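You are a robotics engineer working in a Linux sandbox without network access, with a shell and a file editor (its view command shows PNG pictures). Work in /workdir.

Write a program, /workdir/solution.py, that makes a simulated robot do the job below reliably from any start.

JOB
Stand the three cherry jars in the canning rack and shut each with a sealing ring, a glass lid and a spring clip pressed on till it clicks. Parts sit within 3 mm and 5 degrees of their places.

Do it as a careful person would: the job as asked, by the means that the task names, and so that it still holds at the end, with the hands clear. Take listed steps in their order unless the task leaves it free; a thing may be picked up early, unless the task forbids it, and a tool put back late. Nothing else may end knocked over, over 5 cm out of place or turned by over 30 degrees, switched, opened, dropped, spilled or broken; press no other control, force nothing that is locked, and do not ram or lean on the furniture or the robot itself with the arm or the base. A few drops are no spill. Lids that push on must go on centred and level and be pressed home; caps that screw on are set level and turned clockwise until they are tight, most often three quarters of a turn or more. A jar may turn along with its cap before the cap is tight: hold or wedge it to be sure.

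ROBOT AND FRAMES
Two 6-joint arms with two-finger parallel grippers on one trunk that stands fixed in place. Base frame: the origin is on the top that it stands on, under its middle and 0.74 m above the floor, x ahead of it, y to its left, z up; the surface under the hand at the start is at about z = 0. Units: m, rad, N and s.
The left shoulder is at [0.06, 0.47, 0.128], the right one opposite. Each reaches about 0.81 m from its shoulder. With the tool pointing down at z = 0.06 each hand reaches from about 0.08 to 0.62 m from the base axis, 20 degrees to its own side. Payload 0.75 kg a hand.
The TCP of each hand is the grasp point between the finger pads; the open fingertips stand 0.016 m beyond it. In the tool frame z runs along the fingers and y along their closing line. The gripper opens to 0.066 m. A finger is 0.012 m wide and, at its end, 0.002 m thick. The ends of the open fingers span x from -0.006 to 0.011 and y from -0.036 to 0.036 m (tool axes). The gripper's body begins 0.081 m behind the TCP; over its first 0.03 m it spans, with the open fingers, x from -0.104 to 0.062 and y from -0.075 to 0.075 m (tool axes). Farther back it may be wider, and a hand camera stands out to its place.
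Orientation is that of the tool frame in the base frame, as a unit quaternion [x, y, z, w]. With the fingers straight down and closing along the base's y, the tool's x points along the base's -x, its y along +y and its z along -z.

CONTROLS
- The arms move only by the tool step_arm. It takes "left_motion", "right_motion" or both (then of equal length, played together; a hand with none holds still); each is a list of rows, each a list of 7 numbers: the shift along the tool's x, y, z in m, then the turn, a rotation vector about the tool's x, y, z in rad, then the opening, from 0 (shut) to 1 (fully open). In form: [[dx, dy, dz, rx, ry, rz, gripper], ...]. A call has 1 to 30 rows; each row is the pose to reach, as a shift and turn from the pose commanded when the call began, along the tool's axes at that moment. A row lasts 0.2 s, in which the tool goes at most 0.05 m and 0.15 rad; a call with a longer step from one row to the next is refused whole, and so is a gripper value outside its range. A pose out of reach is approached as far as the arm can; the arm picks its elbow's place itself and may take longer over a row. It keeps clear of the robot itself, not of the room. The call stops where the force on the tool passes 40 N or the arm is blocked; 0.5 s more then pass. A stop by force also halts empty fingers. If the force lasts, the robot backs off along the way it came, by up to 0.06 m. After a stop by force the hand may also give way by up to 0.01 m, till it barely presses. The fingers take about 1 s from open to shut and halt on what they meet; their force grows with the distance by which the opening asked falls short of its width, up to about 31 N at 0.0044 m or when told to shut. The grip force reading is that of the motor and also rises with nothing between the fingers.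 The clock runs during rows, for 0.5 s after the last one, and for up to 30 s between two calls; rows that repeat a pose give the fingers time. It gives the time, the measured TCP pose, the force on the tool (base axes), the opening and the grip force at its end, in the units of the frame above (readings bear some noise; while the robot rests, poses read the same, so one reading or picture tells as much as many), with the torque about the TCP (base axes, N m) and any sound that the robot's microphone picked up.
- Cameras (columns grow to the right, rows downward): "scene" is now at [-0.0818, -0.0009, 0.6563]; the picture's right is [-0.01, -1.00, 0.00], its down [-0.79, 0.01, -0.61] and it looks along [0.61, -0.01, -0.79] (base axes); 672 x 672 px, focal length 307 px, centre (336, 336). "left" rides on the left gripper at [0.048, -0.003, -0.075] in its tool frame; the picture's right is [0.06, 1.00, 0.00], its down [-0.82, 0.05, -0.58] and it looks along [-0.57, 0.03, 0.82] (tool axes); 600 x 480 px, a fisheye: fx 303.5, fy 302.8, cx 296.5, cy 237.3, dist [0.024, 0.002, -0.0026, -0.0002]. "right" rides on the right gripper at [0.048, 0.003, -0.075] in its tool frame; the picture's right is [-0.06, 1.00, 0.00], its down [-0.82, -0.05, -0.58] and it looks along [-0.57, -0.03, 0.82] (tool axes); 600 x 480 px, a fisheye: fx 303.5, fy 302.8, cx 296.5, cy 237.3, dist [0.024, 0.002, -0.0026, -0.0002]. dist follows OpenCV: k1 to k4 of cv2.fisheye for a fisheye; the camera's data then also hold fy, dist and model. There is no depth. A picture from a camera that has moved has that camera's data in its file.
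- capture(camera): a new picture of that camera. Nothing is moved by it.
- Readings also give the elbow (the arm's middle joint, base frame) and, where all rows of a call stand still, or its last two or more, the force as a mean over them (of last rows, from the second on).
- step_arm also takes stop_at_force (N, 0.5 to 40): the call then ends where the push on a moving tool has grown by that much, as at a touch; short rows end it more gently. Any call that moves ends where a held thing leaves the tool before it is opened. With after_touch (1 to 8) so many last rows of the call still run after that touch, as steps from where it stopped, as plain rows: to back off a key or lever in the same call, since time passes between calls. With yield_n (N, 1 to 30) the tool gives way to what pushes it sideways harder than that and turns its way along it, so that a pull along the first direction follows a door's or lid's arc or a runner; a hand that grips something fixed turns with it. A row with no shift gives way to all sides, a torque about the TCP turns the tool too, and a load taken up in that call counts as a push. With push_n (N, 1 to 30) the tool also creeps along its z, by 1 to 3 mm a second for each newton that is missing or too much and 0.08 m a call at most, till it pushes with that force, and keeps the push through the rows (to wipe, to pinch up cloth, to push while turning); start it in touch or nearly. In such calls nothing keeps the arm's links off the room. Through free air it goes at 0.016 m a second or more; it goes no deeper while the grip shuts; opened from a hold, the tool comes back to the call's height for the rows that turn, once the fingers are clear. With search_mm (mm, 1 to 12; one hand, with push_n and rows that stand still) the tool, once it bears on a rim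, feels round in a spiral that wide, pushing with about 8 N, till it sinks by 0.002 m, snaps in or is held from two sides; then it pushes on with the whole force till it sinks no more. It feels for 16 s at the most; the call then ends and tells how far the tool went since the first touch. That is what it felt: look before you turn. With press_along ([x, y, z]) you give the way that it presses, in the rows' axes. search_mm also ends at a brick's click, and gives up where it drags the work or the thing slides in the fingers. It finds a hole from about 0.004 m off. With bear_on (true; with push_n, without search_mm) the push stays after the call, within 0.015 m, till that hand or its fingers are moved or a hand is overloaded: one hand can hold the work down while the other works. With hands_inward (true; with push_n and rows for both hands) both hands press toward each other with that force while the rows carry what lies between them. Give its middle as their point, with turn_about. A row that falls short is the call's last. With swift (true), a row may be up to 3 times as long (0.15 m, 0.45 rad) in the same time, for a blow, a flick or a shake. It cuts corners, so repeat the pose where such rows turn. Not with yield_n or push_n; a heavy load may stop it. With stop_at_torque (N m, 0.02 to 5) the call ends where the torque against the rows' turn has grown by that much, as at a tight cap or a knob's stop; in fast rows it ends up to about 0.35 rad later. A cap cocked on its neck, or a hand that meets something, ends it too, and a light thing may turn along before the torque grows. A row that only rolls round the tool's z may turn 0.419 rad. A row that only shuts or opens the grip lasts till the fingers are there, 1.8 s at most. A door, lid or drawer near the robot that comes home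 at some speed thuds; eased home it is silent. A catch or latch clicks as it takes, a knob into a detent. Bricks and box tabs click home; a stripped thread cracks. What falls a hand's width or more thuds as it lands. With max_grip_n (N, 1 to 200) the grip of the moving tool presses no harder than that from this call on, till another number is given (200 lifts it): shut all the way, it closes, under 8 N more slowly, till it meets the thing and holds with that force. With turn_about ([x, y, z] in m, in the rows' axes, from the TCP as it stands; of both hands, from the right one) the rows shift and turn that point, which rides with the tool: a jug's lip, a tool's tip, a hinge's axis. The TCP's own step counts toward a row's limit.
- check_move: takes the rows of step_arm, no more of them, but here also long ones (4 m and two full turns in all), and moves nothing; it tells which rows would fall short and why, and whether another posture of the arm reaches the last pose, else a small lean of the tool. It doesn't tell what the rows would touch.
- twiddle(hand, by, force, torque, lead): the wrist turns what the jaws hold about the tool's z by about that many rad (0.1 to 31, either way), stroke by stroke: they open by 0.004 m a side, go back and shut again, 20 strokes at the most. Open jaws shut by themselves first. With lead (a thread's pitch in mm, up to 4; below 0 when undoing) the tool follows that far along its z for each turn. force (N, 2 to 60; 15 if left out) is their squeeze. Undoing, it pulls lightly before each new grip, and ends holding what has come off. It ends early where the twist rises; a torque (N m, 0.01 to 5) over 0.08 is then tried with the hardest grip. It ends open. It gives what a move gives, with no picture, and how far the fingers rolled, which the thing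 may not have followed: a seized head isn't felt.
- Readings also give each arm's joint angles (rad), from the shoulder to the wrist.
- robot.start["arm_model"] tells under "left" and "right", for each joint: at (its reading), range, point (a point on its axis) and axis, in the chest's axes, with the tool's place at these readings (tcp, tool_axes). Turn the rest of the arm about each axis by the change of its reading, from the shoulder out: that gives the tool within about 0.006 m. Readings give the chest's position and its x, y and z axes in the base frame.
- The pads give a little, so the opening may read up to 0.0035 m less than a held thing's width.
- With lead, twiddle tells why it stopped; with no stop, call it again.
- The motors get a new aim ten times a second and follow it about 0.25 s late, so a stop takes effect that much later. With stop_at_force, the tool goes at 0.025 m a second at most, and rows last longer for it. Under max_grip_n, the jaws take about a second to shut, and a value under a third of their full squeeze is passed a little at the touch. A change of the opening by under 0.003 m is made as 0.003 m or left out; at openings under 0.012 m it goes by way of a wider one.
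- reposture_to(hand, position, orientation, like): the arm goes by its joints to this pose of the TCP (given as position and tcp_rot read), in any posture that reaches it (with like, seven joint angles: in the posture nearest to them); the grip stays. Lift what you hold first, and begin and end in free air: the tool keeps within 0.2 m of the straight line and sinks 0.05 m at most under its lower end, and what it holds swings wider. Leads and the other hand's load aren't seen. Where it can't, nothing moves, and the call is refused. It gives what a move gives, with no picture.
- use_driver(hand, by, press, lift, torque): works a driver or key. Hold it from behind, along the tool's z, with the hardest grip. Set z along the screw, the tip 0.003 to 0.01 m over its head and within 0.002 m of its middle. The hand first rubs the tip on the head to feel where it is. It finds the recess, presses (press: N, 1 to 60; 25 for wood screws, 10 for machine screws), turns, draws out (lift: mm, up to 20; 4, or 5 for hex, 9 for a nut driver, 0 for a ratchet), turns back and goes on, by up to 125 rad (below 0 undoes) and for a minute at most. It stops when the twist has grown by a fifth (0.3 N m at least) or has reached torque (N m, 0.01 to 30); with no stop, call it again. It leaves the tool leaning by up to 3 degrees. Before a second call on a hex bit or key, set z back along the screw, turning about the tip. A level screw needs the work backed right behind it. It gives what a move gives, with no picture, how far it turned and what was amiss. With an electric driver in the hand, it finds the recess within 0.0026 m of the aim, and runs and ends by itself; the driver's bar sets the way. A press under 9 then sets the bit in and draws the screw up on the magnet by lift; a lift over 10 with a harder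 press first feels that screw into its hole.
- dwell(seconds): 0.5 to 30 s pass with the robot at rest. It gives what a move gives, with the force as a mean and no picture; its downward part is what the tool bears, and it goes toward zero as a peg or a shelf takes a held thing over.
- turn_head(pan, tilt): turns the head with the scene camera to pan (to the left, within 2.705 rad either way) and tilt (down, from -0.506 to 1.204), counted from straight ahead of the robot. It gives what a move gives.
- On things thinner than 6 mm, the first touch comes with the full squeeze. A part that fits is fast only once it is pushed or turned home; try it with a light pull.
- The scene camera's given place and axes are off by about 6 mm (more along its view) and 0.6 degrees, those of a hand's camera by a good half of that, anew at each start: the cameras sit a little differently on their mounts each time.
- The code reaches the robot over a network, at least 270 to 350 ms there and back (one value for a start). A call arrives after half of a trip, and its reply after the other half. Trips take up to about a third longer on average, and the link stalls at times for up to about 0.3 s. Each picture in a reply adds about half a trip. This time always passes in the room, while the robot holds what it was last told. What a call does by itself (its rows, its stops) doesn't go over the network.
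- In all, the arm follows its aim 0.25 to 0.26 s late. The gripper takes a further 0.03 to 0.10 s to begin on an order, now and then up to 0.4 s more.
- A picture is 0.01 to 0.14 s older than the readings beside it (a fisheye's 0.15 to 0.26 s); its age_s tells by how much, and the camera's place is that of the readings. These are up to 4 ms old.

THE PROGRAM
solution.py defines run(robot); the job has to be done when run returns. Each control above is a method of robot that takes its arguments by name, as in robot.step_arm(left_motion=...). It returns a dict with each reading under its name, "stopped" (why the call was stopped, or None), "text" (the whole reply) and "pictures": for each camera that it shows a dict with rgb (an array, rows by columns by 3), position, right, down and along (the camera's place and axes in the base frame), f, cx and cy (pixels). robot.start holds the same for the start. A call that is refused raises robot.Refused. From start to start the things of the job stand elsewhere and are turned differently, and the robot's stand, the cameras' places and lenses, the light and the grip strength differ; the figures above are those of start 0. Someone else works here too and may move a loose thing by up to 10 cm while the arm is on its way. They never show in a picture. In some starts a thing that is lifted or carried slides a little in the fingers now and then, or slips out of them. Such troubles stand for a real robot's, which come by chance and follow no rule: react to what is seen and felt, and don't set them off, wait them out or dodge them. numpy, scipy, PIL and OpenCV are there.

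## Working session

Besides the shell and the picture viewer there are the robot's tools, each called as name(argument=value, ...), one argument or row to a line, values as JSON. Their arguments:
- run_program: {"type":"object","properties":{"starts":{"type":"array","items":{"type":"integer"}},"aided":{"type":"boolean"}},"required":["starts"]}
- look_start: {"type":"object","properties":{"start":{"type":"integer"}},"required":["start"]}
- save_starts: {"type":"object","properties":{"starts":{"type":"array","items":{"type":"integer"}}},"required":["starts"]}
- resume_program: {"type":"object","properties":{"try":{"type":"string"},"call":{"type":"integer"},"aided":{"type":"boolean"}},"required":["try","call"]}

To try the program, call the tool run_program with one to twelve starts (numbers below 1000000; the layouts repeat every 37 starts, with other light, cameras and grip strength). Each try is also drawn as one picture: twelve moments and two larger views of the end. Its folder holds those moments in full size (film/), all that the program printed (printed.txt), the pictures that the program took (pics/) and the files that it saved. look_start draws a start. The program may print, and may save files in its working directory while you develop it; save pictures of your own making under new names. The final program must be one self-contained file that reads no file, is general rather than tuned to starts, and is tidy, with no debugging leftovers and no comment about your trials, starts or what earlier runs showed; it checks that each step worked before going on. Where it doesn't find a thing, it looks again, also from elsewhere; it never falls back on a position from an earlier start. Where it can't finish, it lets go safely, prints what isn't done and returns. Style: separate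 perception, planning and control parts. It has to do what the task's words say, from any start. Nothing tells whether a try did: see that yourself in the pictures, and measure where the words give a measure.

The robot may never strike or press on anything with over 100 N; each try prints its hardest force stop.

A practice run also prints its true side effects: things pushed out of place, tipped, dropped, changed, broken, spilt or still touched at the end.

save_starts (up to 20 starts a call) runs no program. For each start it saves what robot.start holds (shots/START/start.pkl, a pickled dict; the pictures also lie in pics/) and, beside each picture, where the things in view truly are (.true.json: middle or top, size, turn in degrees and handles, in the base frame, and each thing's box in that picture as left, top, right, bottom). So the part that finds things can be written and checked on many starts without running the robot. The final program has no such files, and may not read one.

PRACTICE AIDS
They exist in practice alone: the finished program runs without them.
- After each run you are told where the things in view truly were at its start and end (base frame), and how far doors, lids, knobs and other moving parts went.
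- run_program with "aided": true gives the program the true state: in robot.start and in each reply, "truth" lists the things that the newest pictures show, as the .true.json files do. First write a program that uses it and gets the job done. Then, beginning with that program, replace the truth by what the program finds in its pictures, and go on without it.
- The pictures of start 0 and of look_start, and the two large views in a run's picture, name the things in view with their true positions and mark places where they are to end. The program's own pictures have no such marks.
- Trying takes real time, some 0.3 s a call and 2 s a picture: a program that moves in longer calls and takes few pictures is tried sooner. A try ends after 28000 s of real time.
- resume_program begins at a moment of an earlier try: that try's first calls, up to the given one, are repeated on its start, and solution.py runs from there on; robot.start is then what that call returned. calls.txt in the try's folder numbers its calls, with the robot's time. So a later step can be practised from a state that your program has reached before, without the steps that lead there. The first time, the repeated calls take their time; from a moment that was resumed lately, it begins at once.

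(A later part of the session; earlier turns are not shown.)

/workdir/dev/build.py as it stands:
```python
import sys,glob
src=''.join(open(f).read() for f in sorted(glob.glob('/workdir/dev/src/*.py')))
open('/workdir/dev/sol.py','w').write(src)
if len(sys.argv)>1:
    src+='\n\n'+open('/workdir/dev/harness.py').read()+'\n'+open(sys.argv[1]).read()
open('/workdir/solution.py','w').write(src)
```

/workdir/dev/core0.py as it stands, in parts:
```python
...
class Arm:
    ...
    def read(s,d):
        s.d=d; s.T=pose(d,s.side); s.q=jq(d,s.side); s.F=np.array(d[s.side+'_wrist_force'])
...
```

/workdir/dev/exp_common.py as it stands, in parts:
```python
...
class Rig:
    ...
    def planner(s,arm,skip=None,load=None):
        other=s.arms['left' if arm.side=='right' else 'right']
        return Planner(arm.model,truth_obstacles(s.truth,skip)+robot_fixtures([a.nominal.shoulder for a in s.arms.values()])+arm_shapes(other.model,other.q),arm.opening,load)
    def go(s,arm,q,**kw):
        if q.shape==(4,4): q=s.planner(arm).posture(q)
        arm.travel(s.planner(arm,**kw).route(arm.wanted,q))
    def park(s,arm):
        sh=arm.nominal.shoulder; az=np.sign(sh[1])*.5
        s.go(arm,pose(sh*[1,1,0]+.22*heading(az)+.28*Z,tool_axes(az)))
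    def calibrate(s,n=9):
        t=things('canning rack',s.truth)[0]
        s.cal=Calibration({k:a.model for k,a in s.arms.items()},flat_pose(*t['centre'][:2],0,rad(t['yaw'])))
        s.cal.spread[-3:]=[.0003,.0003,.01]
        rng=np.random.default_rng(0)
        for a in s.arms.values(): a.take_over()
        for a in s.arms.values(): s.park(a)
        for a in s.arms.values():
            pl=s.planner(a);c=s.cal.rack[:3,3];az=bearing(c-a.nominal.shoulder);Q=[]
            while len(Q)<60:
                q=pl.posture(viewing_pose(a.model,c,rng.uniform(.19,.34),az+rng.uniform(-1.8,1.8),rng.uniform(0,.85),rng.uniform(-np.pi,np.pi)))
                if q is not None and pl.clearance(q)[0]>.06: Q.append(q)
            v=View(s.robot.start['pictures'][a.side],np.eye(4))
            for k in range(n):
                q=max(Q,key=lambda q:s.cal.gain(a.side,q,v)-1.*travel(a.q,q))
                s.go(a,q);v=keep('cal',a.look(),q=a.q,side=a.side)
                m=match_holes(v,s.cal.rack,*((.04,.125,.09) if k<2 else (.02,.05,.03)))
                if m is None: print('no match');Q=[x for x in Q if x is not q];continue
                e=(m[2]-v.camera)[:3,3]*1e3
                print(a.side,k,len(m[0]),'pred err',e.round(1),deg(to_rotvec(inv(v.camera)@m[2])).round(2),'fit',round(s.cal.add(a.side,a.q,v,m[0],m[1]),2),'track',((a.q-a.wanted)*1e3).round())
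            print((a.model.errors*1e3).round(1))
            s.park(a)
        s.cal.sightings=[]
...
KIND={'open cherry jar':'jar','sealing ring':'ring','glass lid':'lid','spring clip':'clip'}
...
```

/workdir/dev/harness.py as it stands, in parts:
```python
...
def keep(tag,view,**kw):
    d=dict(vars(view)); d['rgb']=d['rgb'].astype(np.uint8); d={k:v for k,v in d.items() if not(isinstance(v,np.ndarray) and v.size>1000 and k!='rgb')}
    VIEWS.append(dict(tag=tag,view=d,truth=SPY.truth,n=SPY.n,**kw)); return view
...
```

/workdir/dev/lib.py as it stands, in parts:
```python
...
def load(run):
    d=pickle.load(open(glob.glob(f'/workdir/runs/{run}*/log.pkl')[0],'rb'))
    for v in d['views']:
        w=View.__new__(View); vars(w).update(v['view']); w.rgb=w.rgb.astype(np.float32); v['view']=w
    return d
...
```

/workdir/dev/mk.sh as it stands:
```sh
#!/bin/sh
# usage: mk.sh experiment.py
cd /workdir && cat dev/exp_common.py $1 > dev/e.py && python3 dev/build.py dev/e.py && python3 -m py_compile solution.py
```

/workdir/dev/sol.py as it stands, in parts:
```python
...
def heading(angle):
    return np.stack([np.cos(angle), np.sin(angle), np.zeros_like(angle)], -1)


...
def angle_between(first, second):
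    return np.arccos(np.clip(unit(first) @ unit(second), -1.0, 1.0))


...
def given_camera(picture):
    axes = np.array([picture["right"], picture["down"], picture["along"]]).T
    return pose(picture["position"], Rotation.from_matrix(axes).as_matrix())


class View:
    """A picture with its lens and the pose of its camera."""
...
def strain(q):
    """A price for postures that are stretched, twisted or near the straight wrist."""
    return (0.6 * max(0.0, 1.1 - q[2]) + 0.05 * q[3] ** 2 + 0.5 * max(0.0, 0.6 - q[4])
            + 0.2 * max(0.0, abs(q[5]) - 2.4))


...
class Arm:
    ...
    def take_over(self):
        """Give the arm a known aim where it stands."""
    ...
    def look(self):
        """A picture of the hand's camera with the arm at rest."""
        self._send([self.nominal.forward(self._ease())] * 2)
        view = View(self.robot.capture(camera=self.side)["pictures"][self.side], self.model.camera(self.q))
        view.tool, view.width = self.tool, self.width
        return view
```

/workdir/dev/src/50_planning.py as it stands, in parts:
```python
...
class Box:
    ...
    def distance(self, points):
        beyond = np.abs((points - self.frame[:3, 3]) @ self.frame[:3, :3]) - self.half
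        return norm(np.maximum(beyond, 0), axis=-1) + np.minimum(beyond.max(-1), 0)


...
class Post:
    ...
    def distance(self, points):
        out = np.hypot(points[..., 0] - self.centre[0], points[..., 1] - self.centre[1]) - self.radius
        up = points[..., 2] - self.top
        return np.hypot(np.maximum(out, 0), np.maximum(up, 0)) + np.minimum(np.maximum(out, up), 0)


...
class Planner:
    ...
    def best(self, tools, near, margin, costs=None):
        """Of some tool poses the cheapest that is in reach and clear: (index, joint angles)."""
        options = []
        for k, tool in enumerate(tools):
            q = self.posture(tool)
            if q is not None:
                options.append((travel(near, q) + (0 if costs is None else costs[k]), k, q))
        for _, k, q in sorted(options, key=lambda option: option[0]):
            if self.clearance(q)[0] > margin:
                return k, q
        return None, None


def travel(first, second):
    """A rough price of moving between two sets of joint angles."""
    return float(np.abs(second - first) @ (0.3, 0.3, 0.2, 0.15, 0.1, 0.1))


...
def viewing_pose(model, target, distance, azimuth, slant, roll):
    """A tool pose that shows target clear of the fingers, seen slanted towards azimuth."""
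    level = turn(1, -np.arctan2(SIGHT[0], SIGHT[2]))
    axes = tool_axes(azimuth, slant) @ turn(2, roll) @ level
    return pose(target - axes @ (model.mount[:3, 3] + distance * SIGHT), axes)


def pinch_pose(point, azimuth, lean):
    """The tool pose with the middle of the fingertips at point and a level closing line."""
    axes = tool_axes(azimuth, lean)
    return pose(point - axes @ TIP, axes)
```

```bash
cd /workdir && df -h . /tmp | cat; free -g; du -sh runs; rm -f dev/cal4.pkl dev/cal4b.pkl
python3 - <<'E'
import re
p='/workdir/dev/src/50_planning.py';s=open(p).read()
s=s.replace('''def pinch_pose(point''','''def plan_view(planner, q, target, distance, seen_from=(), slant=0.35):
    """Joint angles for a clear look at target, about that slanted and unlike earlier looks."""
    options = []
    for tilt, azimuth in itertools.product((0.1, 0.35, 0.6, 0.85), np.arange(12) * np.pi / 6):
        back = np.cos(tilt) * Z - np.sin(tilt) * heading(azimuth)
        sight = target + np.linspace(0.035, distance, 20)[:, None] * back
        hidden = sum(shape.distance(sight).min() < 0.012 for shape in planner.obstacles)
        alike = sum(max(0.0, 0.75 - angle_between(back, eye - target)) for eye in seen_from)
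        options += [(viewing_pose(planner.model, target, distance, azimuth, tilt, roll),
                     abs(tilt - slant) + 2.0 * hidden + 3.0 * alike) for roll in np.arange(8) * np.pi / 4]
    tools, costs = zip(*options)
    return planner.best(tools, q, 0.025, costs)[1]


def pinch_pose(point''')
s=s.replace("options.append((travel(near, q) + (0 if costs is None else costs[k]), k, q))","options.append((travel(near, q) + strain(q) + (0 if costs is None else costs[k]), k, q))")
open(p,'w').write(s)
E
cat > dev/x10.py <<'E'
@dev_run
def run(robot):
    rig=Rig(robot);L,R=rig.arms['left'],rig.arms['right']
    for a in (L,R): a.take_over()
    for a in (L,R): rig.park(a)
    T={}
    def scene(pan,tilt):
        robot.turn_head(pan=pan,tilt=tilt);p=robot.capture(camera='scene')['pictures']['scene'];keep('scene',View(p,given_camera(p)),pan=pan)
        for t in SPY.truth: T[(t['name'],tuple(t['centre']))]=t
    for pan in (.5,-.5,0): scene(pan,.95)
    rig.truth=list(T.values())
    if not any('pot' in t['name'] for t in rig.truth): print('no pot')
    rig.calibrate(7)
    for a,sg in((L,1),(R,-1)):
        for x,y in ((.2,.53),(.43,.52),(.43,.28),(.18,.28),(.18,.04)):
            p=np.array([x,sg*y,0]);q=plan_view(rig.planner(a),a.q,p,.3,slant=0)
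            if q is None: print('no survey view',p);continue
            rig.go(a,q);keep('survey',a.look(),target=p,side=a.side)
            for t in SPY.truth: T[(t['name'],tuple(t['centre']))]=t
        rig.truth=list(T.values())
        todo=[t for t in rig.truth if t['name'] in KIND and (KIND[t['name']] in('jar','clip'))==(a is L)]
        n={}
        for t in todo:
            k=KIND[t['name']];n[k]=n.get(k,0)+1
            if k in('jar','ring') and n[k]>1: continue
            p=np.array(t['centre']);p[2]=t['foot_top_z'][1];eyes=[]
            for j in range(2):
                q=plan_view(rig.planner(a),a.q,p,.17,eyes)
                if q is None: print('no view',k,p);break
                rig.go(a,q);v=keep(k,a.look(),target=p,side=a.side,thing=t);eyes.append(v.eye)
        rig.park(a)
    pickle.dump(dict(truth=rig.truth,rack=rig.cal.rack,errors={k:a.model.errors for k,a in rig.arms.items()}),open('world.pkl','wb'))
E
sed -i "s/                print(a.side,k,len(m\[0\]),'pred err'.*/                f=s.cal.add(a.side,a.q,v,m[0],m[1]);out.append(round(float(norm(e)),1))/; s/            print((a.model.errors\*1e3).round(1))/            print(a.side,out,round(f,2))/; s/            v=View(s.robot.start\['pictures'\]\[a.side\],np.eye(4))/            v=View(s.robot.start['pictures'][a.side],np.eye(4));out=[]/" dev/exp_common.py; dev/mk.sh dev/x10.py; grep -n "out" dev/exp_common.py | head
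```

```text
Filesystem      Size  Used Avail Use% Mounted on
/dev/vda        252G  2.1G   80G   3% /
/dev/vda        252G  2.1G   80G   3% /
               total        used        free      shared  buff/cache   available
Mem:               3           0           3           0           0           3
Swap:              0           0           0
421M	runs
2:    out=[]
7:            out+=rack_shapes(flat_pose(c[0],c[1],0,rad(t['yaw'])))
8:        elif 'jar' in n or 'lid' in n: out.append(Post(c,.029,t['foot_top_z'][1]))
9:        elif n=='leaflet': out.append(Box(F,np.array(t['size'])/2))
10:        elif 'pot' in n: out+=[Post(c,.123,.17),Box(F,(.157,.04,.085))]
11:        elif n=='ring board': out.append(Box(flat_pose(c[0],c[1],0,rad(t['yaw'])),(.135,.105,.008)))
12:        elif n=='clip board': out+=[Box(flat_pose(c[0],c[1],0,rad(t['yaw'])),(.135,.04,.008))]+[Box(F@pose(k*X),(.025,.013,.019)) for k in (-.09,0,.09)]
13:    return out
23:        arm.travel(s.planner(arm,**kw).route(arm.wanted,q))
39:            v=View(s.robot.start['pictures'][a.side],np.eye(4));out=[]
```

run_program(
  starts=[1],
  aided=true,
)

```text
start 1: the program ran to its end; ended at 281 s after 142 calls; force stops 0; side effects: none; picture: runs/024_start1/film.png
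truly, at the start (base frame, m): canning rack middle [0.328, 0.079, 0.023], turned -94.0 degrees; open cherry jar middle [0.184, 0.277, 0.042], turned -165.0 degrees; sealing ring middle [0.278, -0.105, 0.022], turned -90.0 degrees; glass lid middle [0.456, -0.19, 0.01], turned -171.0 degrees; open cherry jar middle [0.267, 0.413, 0.042], turned -143.0 degrees; sealing ring middle [0.278, -0.195, 0.022], turned -90.0 degrees; glass lid middle [0.571, -0.279, 0.01], turned -151.0 degrees; open cherry jar middle [0.27, 0.543, 0.042], turned -30.0 degrees; sealing ring middle [0.278, -0.285, 0.022], turned -90.0 degrees; glass lid middle [0.305, -0.405, 0.01], turned -20.0 degrees; spring clip middle [0.441, 0.262, 0.007], turned -115.0 degrees; spring clip middle [0.49, 0.49, 0.007], turned -89.0 degrees; spring clip middle [0.395, 0.538, 0.012], turned -40.0 degrees; ring board middle [0.323, -0.195, 0.011], turned -90.0 degrees; leaflet middle [0.615, 0.155, 0.133], turned -90.0 degrees; clip board middle [0.376, 0.38, 0.019], turned -90.0 degrees
truly, at the end (base frame, m): canning rack middle [0.328, 0.079, 0.023], turned -94.0 degrees; open cherry jar middle [0.184, 0.277, 0.042], turned -165.0 degrees; sealing ring middle [0.278, -0.105, 0.022], turned -90.0 degrees; glass lid middle [0.456, -0.19, 0.01], turned -171.0 degrees; open cherry jar middle [0.267, 0.413, 0.042], turned -143.0 degrees; sealing ring middle [0.278, -0.195, 0.022], turned -90.0 degrees; glass lid middle [0.571, -0.279, 0.01], turned -151.0 degrees; open cherry jar middle [0.27, 0.543, 0.042], turned -30.0 degrees; sealing ring middle [0.278, -0.285, 0.022], turned -90.0 degrees; glass lid middle [0.305, -0.405, 0.01], turned -20.0 degrees; spring clip middle [0.441, 0.262, 0.007], turned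 -115.0 degrees; spring clip middle [0.49, 0.49, 0.007], turned -89.0 degrees; spring clip middle [0.395, 0.538, 0.012], turned -40.0 degrees; clip board middle [0.376, 0.38, 0.019], turned -90.0 degrees; canning pot middle [0.638, 0.545, 0.085], turned -93.0 degrees
no pot
left [5.6, 8.4, 3.5, 1.8, 1.0, 0.2, 1.4] 0.4
right [8.8, 4.2, 2.2, 1.1, 1.0, 0.5, 0.6] 0.4
calls 142 real 239 cpu 13
```

```bash
cd /workdir && python3 - <<'E'
import json
for s in range(37):
    th={}
    for c in ['scene','left','right']:
        for t in json.load(open(f'shots/{s}/pics/000_{c}.true.json'))['things']: th[(t['name'],tuple(t['centre']))]=t
    T=list(th.values())
    print(s,'rack',[t['centre'][:2] for t in T if 'rack' in t['name']][0],'lid',[(t['tilt'],int(t['foot_top_z'][0]*1e3)) for t in T if 'lid' in t['name'] and (t['tilt'] or t['foot_top_z'][0]>0.002)],'clip',[(t['tilt'],int(t['foot_top_z'][0]*1e3),int(t['foot_top_z'][1]*1e3)) for t in T if t['name']=='spring clip' and t['foot_top_z'][1]>.015],'jar',[(t['tilt'],t['foot_top_z'][0]) for t in T if 'jar' in t['name'] and (t['tilt'] or t['foot_top_z'][0]>0.002)])
E
```

```text
0 rack [0.379, 0.043] lid [] clip [(91, -1, 24), (99, -2, 24)] jar []
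1 rack [0.328, 0.079] lid [] clip [(91, -1, 24)] jar []
2 rack [0.34, 0.097] lid [(0, 8)] clip [(90, 8, 22)] jar []
3 rack [0.316, 0.011] lid [(0, 8), (17, -5)] clip [(90, 8, 22)] jar []
4 rack [0.261, 0.035] lid [(0, 8)] clip [(90, 8, 22), (91, 0, 23)] jar []
5 rack [0.388, -0.098] lid [(24, -7)] clip [(91, -1, 27), (78, 0, 22)] jar []
6 rack [0.358, 0.012] lid [(0, 8)] clip [(91, 0, 23), (91, -1, 24)] jar []
7 rack [0.37, -0.015] lid [(0, 8)] clip [(91, -1, 29), (90, 8, 22)] jar []
8 rack [0.406, -0.039] lid [(0, 8), (25, -7)] clip [(84, 0, 25), (90, 8, 22)] jar []
9 rack [0.319, -0.083] lid [(0, 8)] clip [] jar []
10 rack [0.312, -0.121] lid [(0, 8)] clip [] jar []
11 rack [0.349, -0.108] lid [(18, -6), (0, 8)] clip [(90, 8, 22)] jar []
12 rack [0.308, 0.102] lid [] clip [(90, 8, 22)] jar []
13 rack [0.395, -0.002] lid [(0, 8)] clip [(91, -1, 26), (101, -2, 25)] jar []
14 rack [0.312, 0.001] lid [(0, 8)] clip [(91, 0, 23), (80, 0, 26)] jar []
15 rack [0.343, 0.115] lid [(0, 8)] clip [(90, 8, 22)] jar []
16 rack [0.357, -0.116] lid [] clip [(108, -3, 30)] jar []
17 rack [0.366, -0.016] lid [] clip [(86, 0, 26), (90, 8, 22)] jar []
18 rack [0.292, 0.09] lid [(0, 8)] clip [(109, -4, 33), (78, 0, 22)] jar []
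19 rack [0.379, -0.111] lid [(0, 8)] clip [] jar []
20 rack [0.308, -0.067] lid [(18, -6)] clip [] jar []
21 rack [0.328, 0.089] lid [(0, 8), (0, 8)] clip [(90, 8, 22), (102, -3, 27)] jar []
22 rack [0.385, -0.105] lid [(0, 8)] clip [(90, 8, 22)] jar []
23 rack [0.235, -0.115] lid [(21, -8)] clip [(91, -1, 28)] jar []
24 rack [0.276, 0.015] lid [(0, 8), (15, -6)] clip [(90, 8, 22)] jar []
25 rack [0.35, 0.045] lid [(0, 8), (0, 8)] clip [(107, -1, 27), (101, -2, 25)] jar []
26 rack [0.348, 0.042] lid [(0, 8)] clip [(99, -2, 24)] jar []
27 rack [0.307, -0.008] lid [] clip [(76, 0, 23), (83, 0, 26)] jar []
28 rack [0.313, 0.098] lid [(0, 8)] clip [(91, 0, 23), (111, 0, 28)] jar []
29 rack [0.403, -0.094] lid [(0, 8)] clip [(90, 8, 22)] jar []
30 rack [0.363, 0.049] lid [(0, 8)] clip [(91, -1, 25), (91, -1, 26)] jar []
31 rack [0.385, -0.003] lid [(0, 8)] clip [(90, 8, 22), (79, 0, 25)] jar []
32 rack [0.329, -0.014] lid [(0, 8)] clip [(78, 0, 22)] jar []
33 rack [0.243, 0.049] lid [(0, 8)] clip [(78, 0, 22), (116, 0, 31)] jar []
34 rack [0.313, -0.003] lid [] clip [(100, -2, 24), (90, 8, 22)] jar []
35 rack [0.324, 0.039] lid [(0, 8), (0, 8)] clip [(90, 8, 22), (100, -2, 25)] jar []
36 rack [0.316, 0.097] lid [(0, 8)] clip [(77, 0, 23), (115, -2, 33)] jar []
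```

run_program(
  starts=[3,5,8,11,18,23,24,25,28,33,36,7],
  aided=true,
)

```text
start 3: the program ran to its end; ended at 275 s after 142 calls; force stops 0; side effects: none; picture: runs/025_start3/film.png
truly, at the start (base frame, m): canning rack middle [0.316, 0.011, 0.023], turned -83.0 degrees; open cherry jar middle [0.214, 0.238, 0.042], turned -93.0 degrees; sealing ring middle [0.357, -0.227, 0.022], turned -85.0 degrees; glass lid middle [0.468, -0.312, 0.018], turned -159.0 degrees; open cherry jar middle [0.487, 0.232, 0.042], turned 51.0 degrees; sealing ring middle [0.365, -0.317, 0.022], turned -85.0 degrees; glass lid middle [0.029, -0.102, 0.01], turned 0.0 degrees; open cherry jar middle [0.244, 0.441, 0.042], turned -171.0 degrees; sealing ring middle [0.372, -0.406, 0.022], turned -85.0 degrees; glass lid middle [0.455, -0.457, 0.014], turned 14.0 degrees; spring clip middle [0.308, 0.246, 0.007], turned 47.0 degrees; spring clip middle [0.402, 0.466, 0.007], turned -155.0 degrees; spring clip middle [0.418, 0.25, 0.015], turned -93.0 degrees; ring board middle [0.41, -0.313, 0.011], turned -85.0 degrees; clip board middle [0.386, 0.293, 0.019], turned -92.0 degrees; leaflet middle [0.661, 0.039, 0.133], turned -89.0 degrees
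truly, at the end (base frame, m): canning rack middle [0.316, 0.011, 0.023], turned -83.0 degrees; open cherry jar middle [0.214, 0.238, 0.042], turned -93.0 degrees; sealing ring middle [0.357, -0.227, 0.022], turned -85.0 degrees; glass lid middle [0.468, -0.312, 0.018], turned -159.0 degrees; open cherry jar middle [0.487, 0.232, 0.042], turned 51.0 degrees; sealing ring middle [0.365, -0.317, 0.022], turned -85.0 degrees; glass lid middle [0.029, -0.102, 0.01], turned 0.0 degrees; open cherry jar middle [0.244, 0.441, 0.042], turned -171.0 degrees; sealing ring middle [0.372, -0.406, 0.022], turned -85.0 degrees; glass lid middle [0.455, -0.457, 0.014], turned 14.0 degrees; spring clip middle [0.308, 0.246, 0.007], turned 47.0 degrees; spring clip middle [0.402, 0.466, 0.007], turned -155.0 degrees; spring clip middle [0.418, 0.25, 0.015], turned -93.0 degrees; ring board middle [0.41, -0.313, 0.011], turned -85.0 degrees; clip board middle [0.386, 0.293, 0.019], turned -92.0 degrees
left [9.1, 5.3, 1.3, 1.7, 1.4, 1.3, 0.3] 0.44
right [18.9, 17.6, 6.4, 1.9, 1.2, 1.1, 0.7] 0.44
calls 142 real 245 cpu 13

start 5: the program ran to its end; ended at 260 s after 141 calls; force stops 0; side effects: none; picture: runs/025_start5/film.png
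truly, at the start (base frame, m): canning rack middle [0.388, -0.098, 0.023], turned 165.0 degrees; open cherry jar middle [0.13, -0.026, 0.042], turned -78.0 degrees; sealing ring middle [0.278, -0.305, 0.022], turned -90.0 degrees; glass lid middle [0.479, -0.356, 0.01], turned 168.0 degrees; open cherry jar middle [0.165, 0.124, 0.042], turned 170.0 degrees; sealing ring middle [0.278, -0.395, 0.022], turned -90.0 degrees; glass lid middle [0.434, -0.45, 0.016], turned -15.0 degrees; open cherry jar middle [0.147, 0.296, 0.042], turned 7.0 degrees; sealing ring middle [0.278, -0.485, 0.022], turned -90.0 degrees; glass lid middle [0.125, -0.275, 0.01], turned 14.0 degrees; spring clip middle [0.294, 0.08, 0.007], turned 41.0 degrees; spring clip middle [0.384, 0.24, 0.013], turned -146.0 degrees; spring clip middle [0.383, 0.319, 0.011], turned 72.0 degrees; ring board middle [0.323, -0.395, 0.011], turned -90.0 degrees; clip board middle [0.422, 0.209, 0.019], turned -102.0 degrees; leaflet middle [0.659, -0.103, 0.133], turned -91.0 degrees
truly, at the end (base frame, m): canning rack middle [0.388, -0.098, 0.023], turned 165.0 degrees; open cherry jar middle [0.13, -0.026, 0.042], turned -78.0 degrees; sealing ring middle [0.278, -0.305, 0.022], turned -90.0 degrees; glass lid middle [0.479, -0.356, 0.01], turned 168.0 degrees; open cherry jar middle [0.165, 0.124, 0.042], turned 170.0 degrees; sealing ring middle [0.278, -0.395, 0.022], turned -90.0 degrees; glass lid middle [0.434, -0.45, 0.016], turned -15.0 degrees; open cherry jar middle [0.147, 0.296, 0.042], turned 7.0 degrees; sealing ring middle [0.278, -0.485, 0.022], turned -90.0 degrees; glass lid middle [0.125, -0.275, 0.01], turned 14.0 degrees; spring clip middle [0.294, 0.08, 0.007], turned 41.0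 degrees; spring clip middle [0.384, 0.24, 0.013], turned -146.0 degrees; spring clip middle [0.383, 0.319, 0.011], turned 72.0 degrees; ring board middle [0.323, -0.395, 0.011], turned -90.0 degrees
no pot
left [9.2, 6.6, 3.5, 1.0, 1.2, 0.7, 0.6] 0.34
right [5.5, 5.4, 5.1, 0.8, 0.7, 1.3, 1.0] 0.4
calls 141 real 239 cpu 13

start 8: the program ran to its end; ended at 271 s after 139 calls; force stops 0; side effects: none; picture: runs/025_start8/film.png
truly, at the start (base frame, m): canning rack middle [0.406, -0.039, 0.023], turned -92.0 degrees; open cherry jar middle [0.105, 0.086, 0.042], turned -43.0 degrees; sealing ring middle [0.335, -0.264, 0.022], turned -102.0 degrees; glass lid middle [0.175, -0.22, 0.01], turned -77.0 degrees; open cherry jar middle [0.469, 0.13, 0.042], turned 4.0 degrees; sealing ring middle [0.316, -0.352, 0.022], turned -102.0 degrees; glass lid middle [0.419, -0.417, 0.018], turned 137.0 degrees; open cherry jar middle [0.097, 0.24, 0.042], turned 88.0 degrees; sealing ring middle [0.297, -0.44, 0.022], turned -102.0 degrees; glass lid middle [0.398, -0.514, 0.016], turned 62.0 degrees; spring clip middle [0.476, 0.236, 0.007], turned 122.0 degrees; spring clip middle [0.313, 0.296, 0.012], turned 48.0 degrees; spring clip middle [0.332, 0.224, 0.015], turned 98.0 degrees; ring board middle [0.36, -0.362, 0.011], turned -102.0 degrees; canning pot middle [0.632, 0.416, 0.085], turned -89.0 degrees; clip board middle [0.375, 0.256, 0.019], turned -87.0 degrees
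truly, at the end (base frame, m): canning rack middle [0.406, -0.039, 0.023], turned -92.0 degrees; open cherry jar middle [0.105, 0.086, 0.042], turned -43.0 degrees; sealing ring middle [0.335, -0.264, 0.022], turned -102.0 degrees; glass lid middle [0.175, -0.22, 0.01], turned -77.0 degrees; open cherry jar middle [0.469, 0.13, 0.042], turned 4.0 degrees; sealing ring middle [0.316, -0.352, 0.022], turned -102.0 degrees; glass lid middle [0.419, -0.417, 0.018], turned 137.0 degrees; open cherry jar middle [0.097, 0.24, 0.042], turned 88.0 degrees; sealing ring middle [0.297, -0.44, 0.022], turned -102.0 degrees; glass lid middle [0.398, -0.514, 0.016], turned 62.0 degrees; spring clip middle [0.476, 0.236, 0.007], turned 122.0 degrees; spring clip middle [0.313, 0.296, 0.012], turned 48.0 degrees; spring clip middle [0.332, 0.224, 0.015], turned 98.0 degrees; ring board middle [0.36, -0.362, 0.011], turned -102.0 degrees; clip board middle [0.375, 0.256, 0.019], turned -87.0 degrees
no pot
left [2.8, 9.4, 1.8, 1.1, 0.4, 0.9, 0.5] 0.39
right [3.0, 8.2, 2.7, 1.2, 1.1, 1.6, 0.3] 0.39
calls 139 real 241 cpu 13

start 11: the program ran to its end; ended at 264 s after 142 calls; force stops 0; side effects: none; picture: runs/025_start11/film.png
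truly, at the start (base frame, m): canning rack middle [0.349, -0.108, 0.023], turned -93.0 degrees; open cherry jar middle [0.124, 0.044, 0.042], turned -113.0 degrees; sealing ring middle [0.301, -0.361, 0.022], turned -83.0 degrees; glass lid middle [0.052, -0.262, 0.01], turned -18.0 degrees; open cherry jar middle [0.099, 0.175, 0.042], turned -122.0 degrees; sealing ring middle [0.313, -0.45, 0.022], turned -83.0 degrees; glass lid middle [0.472, -0.42, 0.014], turned 35.0 degrees; open cherry jar middle [0.12, 0.282, 0.042], turned -82.0 degrees; sealing ring middle [0.325, -0.539, 0.022], turned -83.0 degrees; glass lid middle [0.473, -0.528, 0.018], turned 9.0 degrees; spring clip middle [0.485, 0.129, 0.007], turned 100.0 degrees; spring clip middle [0.346, 0.295, 0.015], turned 91.0 degrees; spring clip middle [0.256, 0.207, 0.007], turned -117.0 degrees; canning pot middle [0.628, 0.36, 0.085], turned -90.0 degrees; clip board middle [0.38, 0.209, 0.019], turned -95.0 degrees; ring board middle [0.358, -0.444, 0.011], turned -83.0 degrees
truly, at the end (base frame, m): canning rack middle [0.349, -0.108, 0.023], turned -93.0 degrees; open cherry jar middle [0.124, 0.044, 0.042], turned -113.0 degrees; sealing ring middle [0.301, -0.361, 0.022], turned -83.0 degrees; glass lid middle [0.052, -0.262, 0.01], turned -18.0 degrees; open cherry jar middle [0.099, 0.175, 0.042], turned -122.0 degrees; sealing ring middle [0.313, -0.45, 0.022], turned -83.0 degrees; glass lid middle [0.472, -0.42, 0.014], turned 35.0 degrees; open cherry jar middle [0.12, 0.282, 0.042], turned -82.0 degrees; sealing ring middle [0.325, -0.539, 0.022], turned -83.0 degrees; glass lid middle [0.473, -0.528, 0.018], turned 9.0 degrees; spring clip middle [0.485, 0.129, 0.007], turned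 100.0 degrees; spring clip middle [0.346, 0.295, 0.015], turned 91.0 degrees; spring clip middle [0.256, 0.207, 0.007], turned -117.0 degrees; ring board middle [0.358, -0.444, 0.011], turned -83.0 degrees
no pot
left [9.8, 5.8, 5.4, 0.6, 1.5, 0.8, 1.2] 0.31
right [11.7, 7.1, 4.4, 0.5, 0.7, 0.9, 0.1] 0.39
calls 142 real 243 cpu 13

start 18: the program ran to its end; ended at 270 s after 143 calls; force stops 0; side effects: none; picture: runs/025_start18/film.png
truly, at the start (base frame, m): canning rack middle [0.292, 0.09, 0.023], turned -85.0 degrees; open cherry jar middle [0.24, 0.269, 0.042], turned -141.0 degrees; sealing ring middle [0.226, -0.127, 0.022], turned -107.0 degrees; glass lid middle [0.312, -0.21, 0.018], turned 163.0 degrees; open cherry jar middle [0.161, 0.363, 0.042], turned -9.0 degrees; sealing ring middle [0.199, -0.213, 0.022], turned -107.0 degrees; glass lid middle [0.474, -0.03, 0.01], turned 113.0 degrees; open cherry jar middle [0.254, 0.472, 0.042], turned 68.0 degrees; sealing ring middle [0.173, -0.299, 0.022], turned -107.0 degrees; glass lid middle [0.432, -0.135, 0.01], turned -98.0 degrees; spring clip middle [0.463, 0.322, 0.015], turned 107.0 degrees; spring clip middle [0.37, 0.393, 0.011], turned 83.0 degrees; spring clip middle [0.128, 0.222, 0.007], turned 24.0 degrees; leaflet middle [0.642, 0.115, 0.133], turned -88.0 degrees; clip board middle [0.43, 0.388, 0.019], turned -99.0 degrees; ring board middle [0.243, -0.226, 0.011], turned -107.0 degrees
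truly, at the end (base frame, m): canning rack middle [0.292, 0.09, 0.023], turned -85.0 degrees; open cherry jar middle [0.24, 0.269, 0.042], turned -141.0 degrees; sealing ring middle [0.226, -0.127, 0.022], turned -107.0 degrees; glass lid middle [0.312, -0.21, 0.018], turned 163.0 degrees; open cherry jar middle [0.161, 0.363, 0.042], turned -9.0 degrees; sealing ring middle [0.199, -0.213, 0.022], turned -107.0 degrees; glass lid middle [0.474, -0.03, 0.01], turned 113.0 degrees; open cherry jar middle [0.254, 0.472, 0.042], turned 68.0 degrees; sealing ring middle [0.173, -0.299, 0.022], turned -107.0 degrees; glass lid middle [0.432, -0.135, 0.01], turned -98.0 degrees; spring clip middle [0.463, 0.322, 0.015], turned 107.0 degrees; spring clip middle [0.37, 0.393, 0.011], turned 83.0 degrees; spring clip middle [0.128, 0.222, 0.007], turned 24.0 degrees; clip board middle [0.43, 0.388, 0.019], turned -99.0 degrees; canning pot middle [0.628, 0.56, 0.085], turned -90.0 degrees; ring board middle [0.243, -0.226, 0.011], turned -107.0 degrees
left [3.8, 0.7, 4.5, 0.9, 1.0, 1.1, 0.7] 0.39
right [8.3, 2.3, 6.2, 0.8, 0.8, 1.4, 0.3] 0.39
calls 143 real 255 cpu 14

start 23: the program ran to its end; ended at 258 s after 139 calls; force stops 0; side effects: none; picture: runs/025_start23/film.png
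truly, at the start (base frame, m): canning rack middle [0.235, -0.115, 0.023], turned 84.0 degrees; open cherry jar middle [0.283, 0.093, 0.042], turned 49.0 degrees; sealing ring middle [0.278, -0.305, 0.022], turned -90.0 degrees; glass lid middle [0.156, -0.357, 0.01], turned 79.0 degrees; open cherry jar middle [0.242, 0.245, 0.042], turned -28.0 degrees; sealing ring middle [0.278, -0.395, 0.022], turned -90.0 degrees; glass lid middle [0.436, -0.285, 0.015], turned 53.0 degrees; open cherry jar middle [0.123, 0.058, 0.042], turned 88.0 degrees; sealing ring middle [0.278, -0.485, 0.022], turned -90.0 degrees; glass lid middle [0.219, -0.603, 0.01], turned 74.0 degrees; spring clip middle [0.386, 0.308, 0.014], turned 102.0 degrees; spring clip middle [0.359, 0.204, 0.007], turned 111.0 degrees; spring clip middle [0.18, 0.315, 0.007], turned -174.0 degrees; ring board middle [0.323, -0.395, 0.011], turned -90.0 degrees; canning pot middle [0.628, 0.36, 0.085], turned -90.0 degrees; clip board middle [0.428, 0.169, 0.019], turned -86.0 degrees
truly, at the end (base frame, m): canning rack middle [0.235, -0.115, 0.023], turned 84.0 degrees; open cherry jar middle [0.283, 0.093, 0.042], turned 49.0 degrees; sealing ring middle [0.278, -0.305, 0.022], turned -90.0 degrees; glass lid middle [0.156, -0.357, 0.01], turned 79.0 degrees; open cherry jar middle [0.242, 0.245, 0.042], turned -28.0 degrees; sealing ring middle [0.278, -0.395, 0.022], turned -90.0 degrees; glass lid middle [0.436, -0.285, 0.015], turned 53.0 degrees; open cherry jar middle [0.123, 0.058, 0.042], turned 88.0 degrees; sealing ring middle [0.278, -0.485, 0.022], turned -90.0 degrees; glass lid middle [0.219, -0.603, 0.01], turned 74.0 degrees; spring clip middle [0.386, 0.308, 0.014], turned 102.0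 degrees; spring clip middle [0.359, 0.204, 0.007], turned 111.0 degrees; spring clip middle [0.18, 0.315, 0.007], turned -174.0 degrees; ring board middle [0.323, -0.395, 0.011], turned -90.0 degrees
no pot
left [11.3, 1.2, 4.1, 1.7, 1.2, 1.4, 1.1] 0.64
no match
right [5.9, 4.3, 5.3, 0.5, 1.4, 2.6] 0.64
calls 139 real 244 cpu 13

start 24: the program ran to its end; ended at 274 s after 140 calls; force stops 0; side effects: none; picture: runs/025_start24/film.png
truly, at the start (base frame, m): canning rack middle [0.276, 0.015, 0.023], turned 86.0 degrees; open cherry jar middle [0.336, 0.198, 0.042], turned 74.0 degrees; sealing ring middle [0.337, -0.193, 0.022], turned -94.0 degrees; glass lid middle [0.469, -0.162, 0.018], turned 84.0 degrees; open cherry jar middle [0.24, 0.297, 0.042], turned -92.0 degrees; sealing ring middle [0.331, -0.283, 0.022], turned -94.0 degrees; glass lid middle [0.496, -0.311, 0.014], turned 48.0 degrees; open cherry jar middle [0.215, 0.42, 0.042], turned 128.0 degrees; sealing ring middle [0.326, -0.372, 0.022], turned -94.0 degrees; glass lid middle [0.248, -0.497, 0.01], turned 138.0 degrees; spring clip middle [0.4, 0.286, 0.015], turned 86.0 degrees; spring clip middle [0.18, 0.255, 0.007], turned 89.0 degrees; spring clip middle [0.365, 0.465, 0.007], turned -126.0 degrees; ring board middle [0.377, -0.286, 0.011], turned -94.0 degrees; leaflet middle [0.614, 0.027, 0.133], turned -89.0 degrees; clip board middle [0.434, 0.334, 0.019], turned -90.0 degrees
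truly, at the end (base frame, m): canning rack middle [0.276, 0.015, 0.023], turned 86.0 degrees; open cherry jar middle [0.336, 0.198, 0.042], turned 74.0 degrees; sealing ring middle [0.337, -0.193, 0.022], turned -94.0 degrees; glass lid middle [0.469, -0.162, 0.018], turned 84.0 degrees; open cherry jar middle [0.24, 0.297, 0.042], turned -92.0 degrees; sealing ring middle [0.331, -0.283, 0.022], turned -94.0 degrees; glass lid middle [0.496, -0.311, 0.014], turned 48.0 degrees; open cherry jar middle [0.215, 0.42, 0.042], turned 128.0 degrees; sealing ring middle [0.326, -0.372, 0.022], turned -94.0 degrees; glass lid middle [0.248, -0.497, 0.01], turned 138.0 degrees; spring clip middle [0.4, 0.286, 0.015], turned 86.0 degrees; spring clip middle [0.18, 0.255, 0.007], turned 89.0 degrees; spring clip middle [0.365, 0.465, 0.007], turned -126.0 degrees; clip board middle [0.434, 0.334, 0.019], turned -90.0 degrees; ring board middle [0.377, -0.286, 0.011], turned -94.0 degrees; canning pot middle [0.628, 0.46, 0.085], turned -90.0 degrees
left [8.7, 4.1, 8.4, 1.1, 0.6, 0.9, 0.8] 0.39
right [5.4, 6.9, 1.5, 0.6, 0.3, 1.2, 2.0] 0.42
calls 140 real 252 cpu 13

start 25: the program ran to its end; ended at 252 s after 138 calls; force stops 0; side effects: none; picture: runs/025_start25/film.png
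truly, at the start (base frame, m): canning rack middle [0.35, 0.045, 0.023], turned -1.0 degrees; open cherry jar middle [0.108, 0.098, 0.042], turned -179.0 degrees; sealing ring middle [0.236, -0.152, 0.022], turned -89.0 degrees; glass lid middle [0.369, -0.122, 0.018], turned 166.0 degrees; open cherry jar middle [0.093, 0.287, 0.042], turned 160.0 degrees; sealing ring middle [0.238, -0.242, 0.022], turned -89.0 degrees; glass lid middle [0.378, -0.23, 0.018], turned -54.0 degrees; open cherry jar middle [0.222, 0.257, 0.042], turned -144.0 degrees; sealing ring middle [0.24, -0.332, 0.022], turned -89.0 degrees; glass lid middle [0.341, -0.453, 0.01], turned 171.0 degrees; spring clip middle [0.293, 0.457, 0.013], turned -78.0 degrees; spring clip middle [0.394, 0.462, 0.011], turned 76.0 degrees; spring clip middle [0.2, 0.525, 0.007], turned -98.0 degrees; ring board middle [0.283, -0.241, 0.011], turned -89.0 degrees; clip board middle [0.344, 0.366, 0.019], turned -88.0 degrees; leaflet middle [0.62, 0.106, 0.133], turned -89.0 degrees
truly, at the end (base frame, m): canning rack middle [0.35, 0.045, 0.023], turned -1.0 degrees; open cherry jar middle [0.108, 0.098, 0.042], turned -179.0 degrees; sealing ring middle [0.236, -0.152, 0.022], turned -89.0 degrees; glass lid middle [0.369, -0.122, 0.018], turned 166.0 degrees; open cherry jar middle [0.093, 0.287, 0.042], turned 160.0 degrees; sealing ring middle [0.238, -0.242, 0.022], turned -89.0 degrees; glass lid middle [0.378, -0.23, 0.018], turned -54.0 degrees; open cherry jar middle [0.222, 0.257, 0.042], turned -144.0 degrees; sealing ring middle [0.24, -0.332, 0.022], turned -89.0 degrees; glass lid middle [0.341, -0.453, 0.01], turned 171.0 degrees; spring clip middle [0.293, 0.457, 0.013], turned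 -78.0 degrees; spring clip middle [0.394, 0.462, 0.011], turned 76.0 degrees; spring clip middle [0.2, 0.525, 0.007], turned -98.0 degrees; clip board middle [0.344, 0.366, 0.019], turned -88.0 degrees; canning pot middle [0.578, 0.51, 0.085], turned -90.0 degrees; ring board middle [0.283, -0.241, 0.011], turned -89.0 degrees
no match
left [13.2, 16.5, 3.4, 1.0, 1.0, 1.8] 0.48
right [4.4, 2.9, 5.3, 0.2, 0.4, 0.7, 0.6] 0.48
calls 138 real 235 cpu 13

start 28: the program ran to its end; ended at 262 s after 141 calls; force stops 0; side effects: none; picture: runs/025_start28/film.png
truly, at the start (base frame, m): canning rack middle [0.313, 0.098, 0.023], turned 12.0 degrees; open cherry jar middle [0.105, 0.276, 0.042], turned 159.0 degrees; sealing ring middle [0.284, -0.151, 0.022], turned -88.0 degrees; glass lid middle [0.166, -0.183, 0.01], turned -27.0 degrees; open cherry jar middle [0.237, 0.482, 0.042], turned -49.0 degrees; sealing ring middle [0.287, -0.241, 0.022], turned -88.0 degrees; glass lid middle [0.399, -0.3, 0.018], turned 12.0 degrees; open cherry jar middle [0.249, 0.308, 0.042], turned 56.0 degrees; sealing ring middle [0.289, -0.331, 0.022], turned -88.0 degrees; glass lid middle [0.139, -0.317, 0.01], turned 114.0 degrees; spring clip middle [0.305, 0.432, 0.011], turned 142.0 degrees; spring clip middle [0.421, 0.379, 0.014], turned 96.0 degrees; spring clip middle [0.463, 0.505, 0.007], turned 93.0 degrees; ring board middle [0.332, -0.24, 0.011], turned -88.0 degrees; leaflet middle [0.62, 0.14, 0.133], turned -81.0 degrees; clip board middle [0.375, 0.423, 0.019], turned -87.0 degrees
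truly, at the end (base frame, m): canning rack middle [0.313, 0.098, 0.023], turned 12.0 degrees; open cherry jar middle [0.105, 0.276, 0.042], turned 159.0 degrees; sealing ring middle [0.284, -0.151, 0.022], turned -88.0 degrees; glass lid middle [0.166, -0.183, 0.01], turned -27.0 degrees; open cherry jar middle [0.237, 0.482, 0.042], turned -49.0 degrees; sealing ring middle [0.287, -0.241, 0.022], turned -88.0 degrees; glass lid middle [0.399, -0.3, 0.018], turned 12.0 degrees; open cherry jar middle [0.249, 0.308, 0.042], turned 56.0 degrees; sealing ring middle [0.289, -0.331, 0.022], turned -88.0 degrees; glass lid middle [0.139, -0.317, 0.01], turned 114.0 degrees; spring clip middle [0.305, 0.432, 0.011], turned 142.0 degrees; spring clip middle [0.421, 0.379, 0.014], turned 96.0 degrees; spring clip middle [0.463, 0.505, 0.007], turned 93.0 degrees; clip board middle [0.375, 0.423, 0.019], turned -87.0 degrees; canning pot middle [0.628, 0.56, 0.085], turned -90.0 degrees; ring board middle [0.332, -0.24, 0.011], turned -88.0 degrees
left [4.7, 3.9, 3.1, 1.3, 0.9, 0.6, 0.9] 0.41
right [4.4, 5.0, 3.2, 2.4, 1.7, 1.6, 2.1] 0.45
calls 141 real 241 cpu 13

start 33: the program ran to its end; ended at 255 s after 140 calls; force stops 0; side effects: none; picture: runs/025_start33/film.png
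truly, at the start (base frame, m): canning rack middle [0.243, 0.049, 0.023], turned 11.0 degrees; open cherry jar middle [0.186, 0.271, 0.042], turned -66.0 degrees; sealing ring middle [0.199, -0.147, 0.022], turned -90.0 degrees; glass lid middle [0.336, -0.211, 0.018], turned -89.0 degrees; open cherry jar middle [0.077, 0.269, 0.042], turned 75.0 degrees; sealing ring middle [0.199, -0.237, 0.022], turned -90.0 degrees; glass lid middle [0.431, -0.003, 0.01], turned 25.0 degrees; open cherry jar middle [0.196, 0.52, 0.042], turned -116.0 degrees; sealing ring middle [0.2, -0.327, 0.022], turned -90.0 degrees; glass lid middle [0.316, -0.434, 0.01], turned 2.0 degrees; spring clip middle [0.386, 0.531, 0.007], turned 122.0 degrees; spring clip middle [0.315, 0.523, 0.011], turned 17.0 degrees; spring clip middle [0.282, 0.439, 0.015], turned -82.0 degrees; clip board middle [0.33, 0.367, 0.019], turned -84.0 degrees; leaflet middle [0.597, 0.067, 0.133], turned -86.0 degrees; ring board middle [0.244, -0.237, 0.011], turned -90.0 degrees
truly, at the end (base frame, m): canning rack middle [0.243, 0.049, 0.023], turned 11.0 degrees; open cherry jar middle [0.186, 0.271, 0.042], turned -66.0 degrees; sealing ring middle [0.199, -0.147, 0.022], turned -90.0 degrees; glass lid middle [0.336, -0.211, 0.018], turned -89.0 degrees; open cherry jar middle [0.077, 0.269, 0.042], turned 75.0 degrees; sealing ring middle [0.199, -0.237, 0.022], turned -90.0 degrees; glass lid middle [0.431, -0.003, 0.01], turned 25.0 degrees; open cherry jar middle [0.196, 0.52, 0.042], turned -116.0 degrees; sealing ring middle [0.2, -0.327, 0.022], turned -90.0 degrees; glass lid middle [0.316, -0.434, 0.01], turned 2.0 degrees; spring clip middle [0.386, 0.531, 0.007], turned 122.0 degrees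; spring clip middle [0.315, 0.523, 0.011], turned 17.0 degrees; spring clip middle [0.282, 0.439, 0.015], turned -82.0 degrees; clip board middle [0.33, 0.367, 0.019], turned -84.0 degrees; canning pot middle [0.578, 0.51, 0.085], turned -90.0 degrees; ring board middle [0.244, -0.237, 0.011], turned -90.0 degrees
left [4.2, 1.9, 3.2, 0.7, 1.0, 1.5, 0.3] 0.34
right [2.0, 6.0, 2.6, 0.6, 1.5, 0.5, 0.5] 0.36
calls 140 real 245 cpu 13

start 36: the program ran to its end; ended at 260 s after 141 calls; force stops 0; side effects: none; picture: runs/025_start36/film.png
truly, at the start (base frame, m): canning rack middle [0.316, 0.097, 0.023], turned -93.0 degrees; open cherry jar middle [0.131, 0.05, 0.042], turned -44.0 degrees; sealing ring middle [0.19, -0.091, 0.022], turned -89.0 degrees; glass lid middle [0.277, -0.398, 0.01], turned 66.0 degrees; open cherry jar middle [0.104, 0.234, 0.042], turned -7.0 degrees; sealing ring middle [0.191, -0.181, 0.022], turned -89.0 degrees; glass lid middle [0.415, -0.131, 0.01], turned 180.0 degrees; open cherry jar middle [0.226, 0.441, 0.042], turned 28.0 degrees; sealing ring middle [0.193, -0.271, 0.022], turned -89.0 degrees; glass lid middle [0.276, -0.162, 0.018], turned -4.0 degrees; spring clip middle [0.403, 0.488, 0.007], turned -57.0 degrees; spring clip middle [0.297, 0.536, 0.011], turned 20.0 degrees; spring clip middle [0.305, 0.349, 0.016], turned -78.0 degrees; ring board middle [0.237, -0.18, 0.011], turned -89.0 degrees; leaflet middle [0.586, 0.106, 0.133], turned -88.0 degrees; clip board middle [0.343, 0.385, 0.019], turned -86.0 degrees
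truly, at the end (base frame, m): canning rack middle [0.316, 0.097, 0.023], turned -93.0 degrees; open cherry jar middle [0.131, 0.05, 0.042], turned -44.0 degrees; sealing ring middle [0.19, -0.091, 0.022], turned -89.0 degrees; glass lid middle [0.277, -0.398, 0.01], turned 66.0 degrees; open cherry jar middle [0.104, 0.234, 0.042], turned -7.0 degrees; sealing ring middle [0.191, -0.181, 0.022], turned -89.0 degrees; glass lid middle [0.415, -0.131, 0.01], turned 180.0 degrees; open cherry jar middle [0.226, 0.441, 0.042], turned 28.0 degrees; sealing ring middle [0.193, -0.271, 0.022], turned -89.0 degrees; glass lid middle [0.276, -0.162, 0.018], turned -4.0 degrees; spring clip middle [0.403, 0.488, 0.007], turned -57.0 degrees; spring clip middle [0.297, 0.536, 0.011], turned 20.0 degrees; spring clip middle [0.305, 0.349, 0.016], turned -78.0 degrees; clip board middle [0.343, 0.385, 0.019], turned -86.0 degrees; canning pot middle [0.578, 0.56, 0.085], turned -90.0 degrees
left [2.1, 4.4, 2.3, 1.1, 1.4, 0.3, 1.4] 0.31
right [9.8, 3.0, 5.7, 0.8, 0.2, 1.3, 0.8] 0.34
calls 141 real 243 cpu 13

start 7: the program ran to its end; ended at 283 s after 140 calls; force stops 0; side effects: none; picture: runs/025_start7/film.png
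truly, at the start (base frame, m): canning rack middle [0.37, -0.015, 0.023], turned -94.0 degrees; open cherry jar middle [0.17, 0.063, 0.042], turned 59.0 degrees; sealing ring middle [0.278, -0.205, 0.022], turned -90.0 degrees; glass lid middle [0.575, -0.319, 0.01], turned 7.0 degrees; open cherry jar middle [0.137, 0.26, 0.042], turned 108.0 degrees; sealing ring middle [0.278, -0.295, 0.022], turned -90.0 degrees; glass lid middle [0.083, -0.104, 0.01], turned -51.0 degrees; open cherry jar middle [0.272, 0.445, 0.042], turned -125.0 degrees; sealing ring middle [0.278, -0.385, 0.022], turned -90.0 degrees; glass lid middle [0.355, -0.184, 0.018], turned 94.0 degrees; spring clip middle [0.419, 0.278, 0.014], turned 24.0 degrees; spring clip middle [0.411, 0.396, 0.015], turned -109.0 degrees; spring clip middle [0.48, 0.168, 0.007], turned -38.0 degrees; ring board middle [0.323, -0.295, 0.011], turned -90.0 degrees; leaflet middle [0.641, -0.022, 0.133], turned -90.0 degrees; clip board middle [0.375, 0.311, 0.019], turned -87.0 degrees
truly, at the end (base frame, m): canning rack middle [0.37, -0.015, 0.023], turned -94.0 degrees; open cherry jar middle [0.17, 0.063, 0.042], turned 59.0 degrees; sealing ring middle [0.278, -0.205, 0.022], turned -90.0 degrees; glass lid middle [0.575, -0.319, 0.01], turned 7.0 degrees; open cherry jar middle [0.137, 0.26, 0.042], turned 108.0 degrees; sealing ring middle [0.278, -0.295, 0.022], turned -90.0 degrees; glass lid middle [0.083, -0.104, 0.01], turned -51.0 degrees; open cherry jar middle [0.272, 0.445, 0.042], turned -125.0 degrees; sealing ring middle [0.278, -0.385, 0.022], turned -90.0 degrees; glass lid middle [0.355, -0.184, 0.018], turned 94.0 degrees; spring clip middle [0.419, 0.278, 0.014], turned 24.0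 degrees; spring clip middle [0.411, 0.396, 0.015], turned -109.0 degrees; spring clip middle [0.48, 0.168, 0.007], turned -38.0 degrees; clip board middle [0.375, 0.311, 0.019], turned -87.0 degrees; ring board middle [0.323, -0.295, 0.011], turned -90.0 degrees; canning pot middle [0.628, 0.46, 0.085], turned -90.0 degrees
left [5.1, 5.3, 2.9, 1.2, 1.4, 0.3, 1.2] 0.49
right [6.3, 4.7, 5.3, 0.3, 0.8, 0.2, 1.3] 0.49
calls 140 real 258 cpu 14
```

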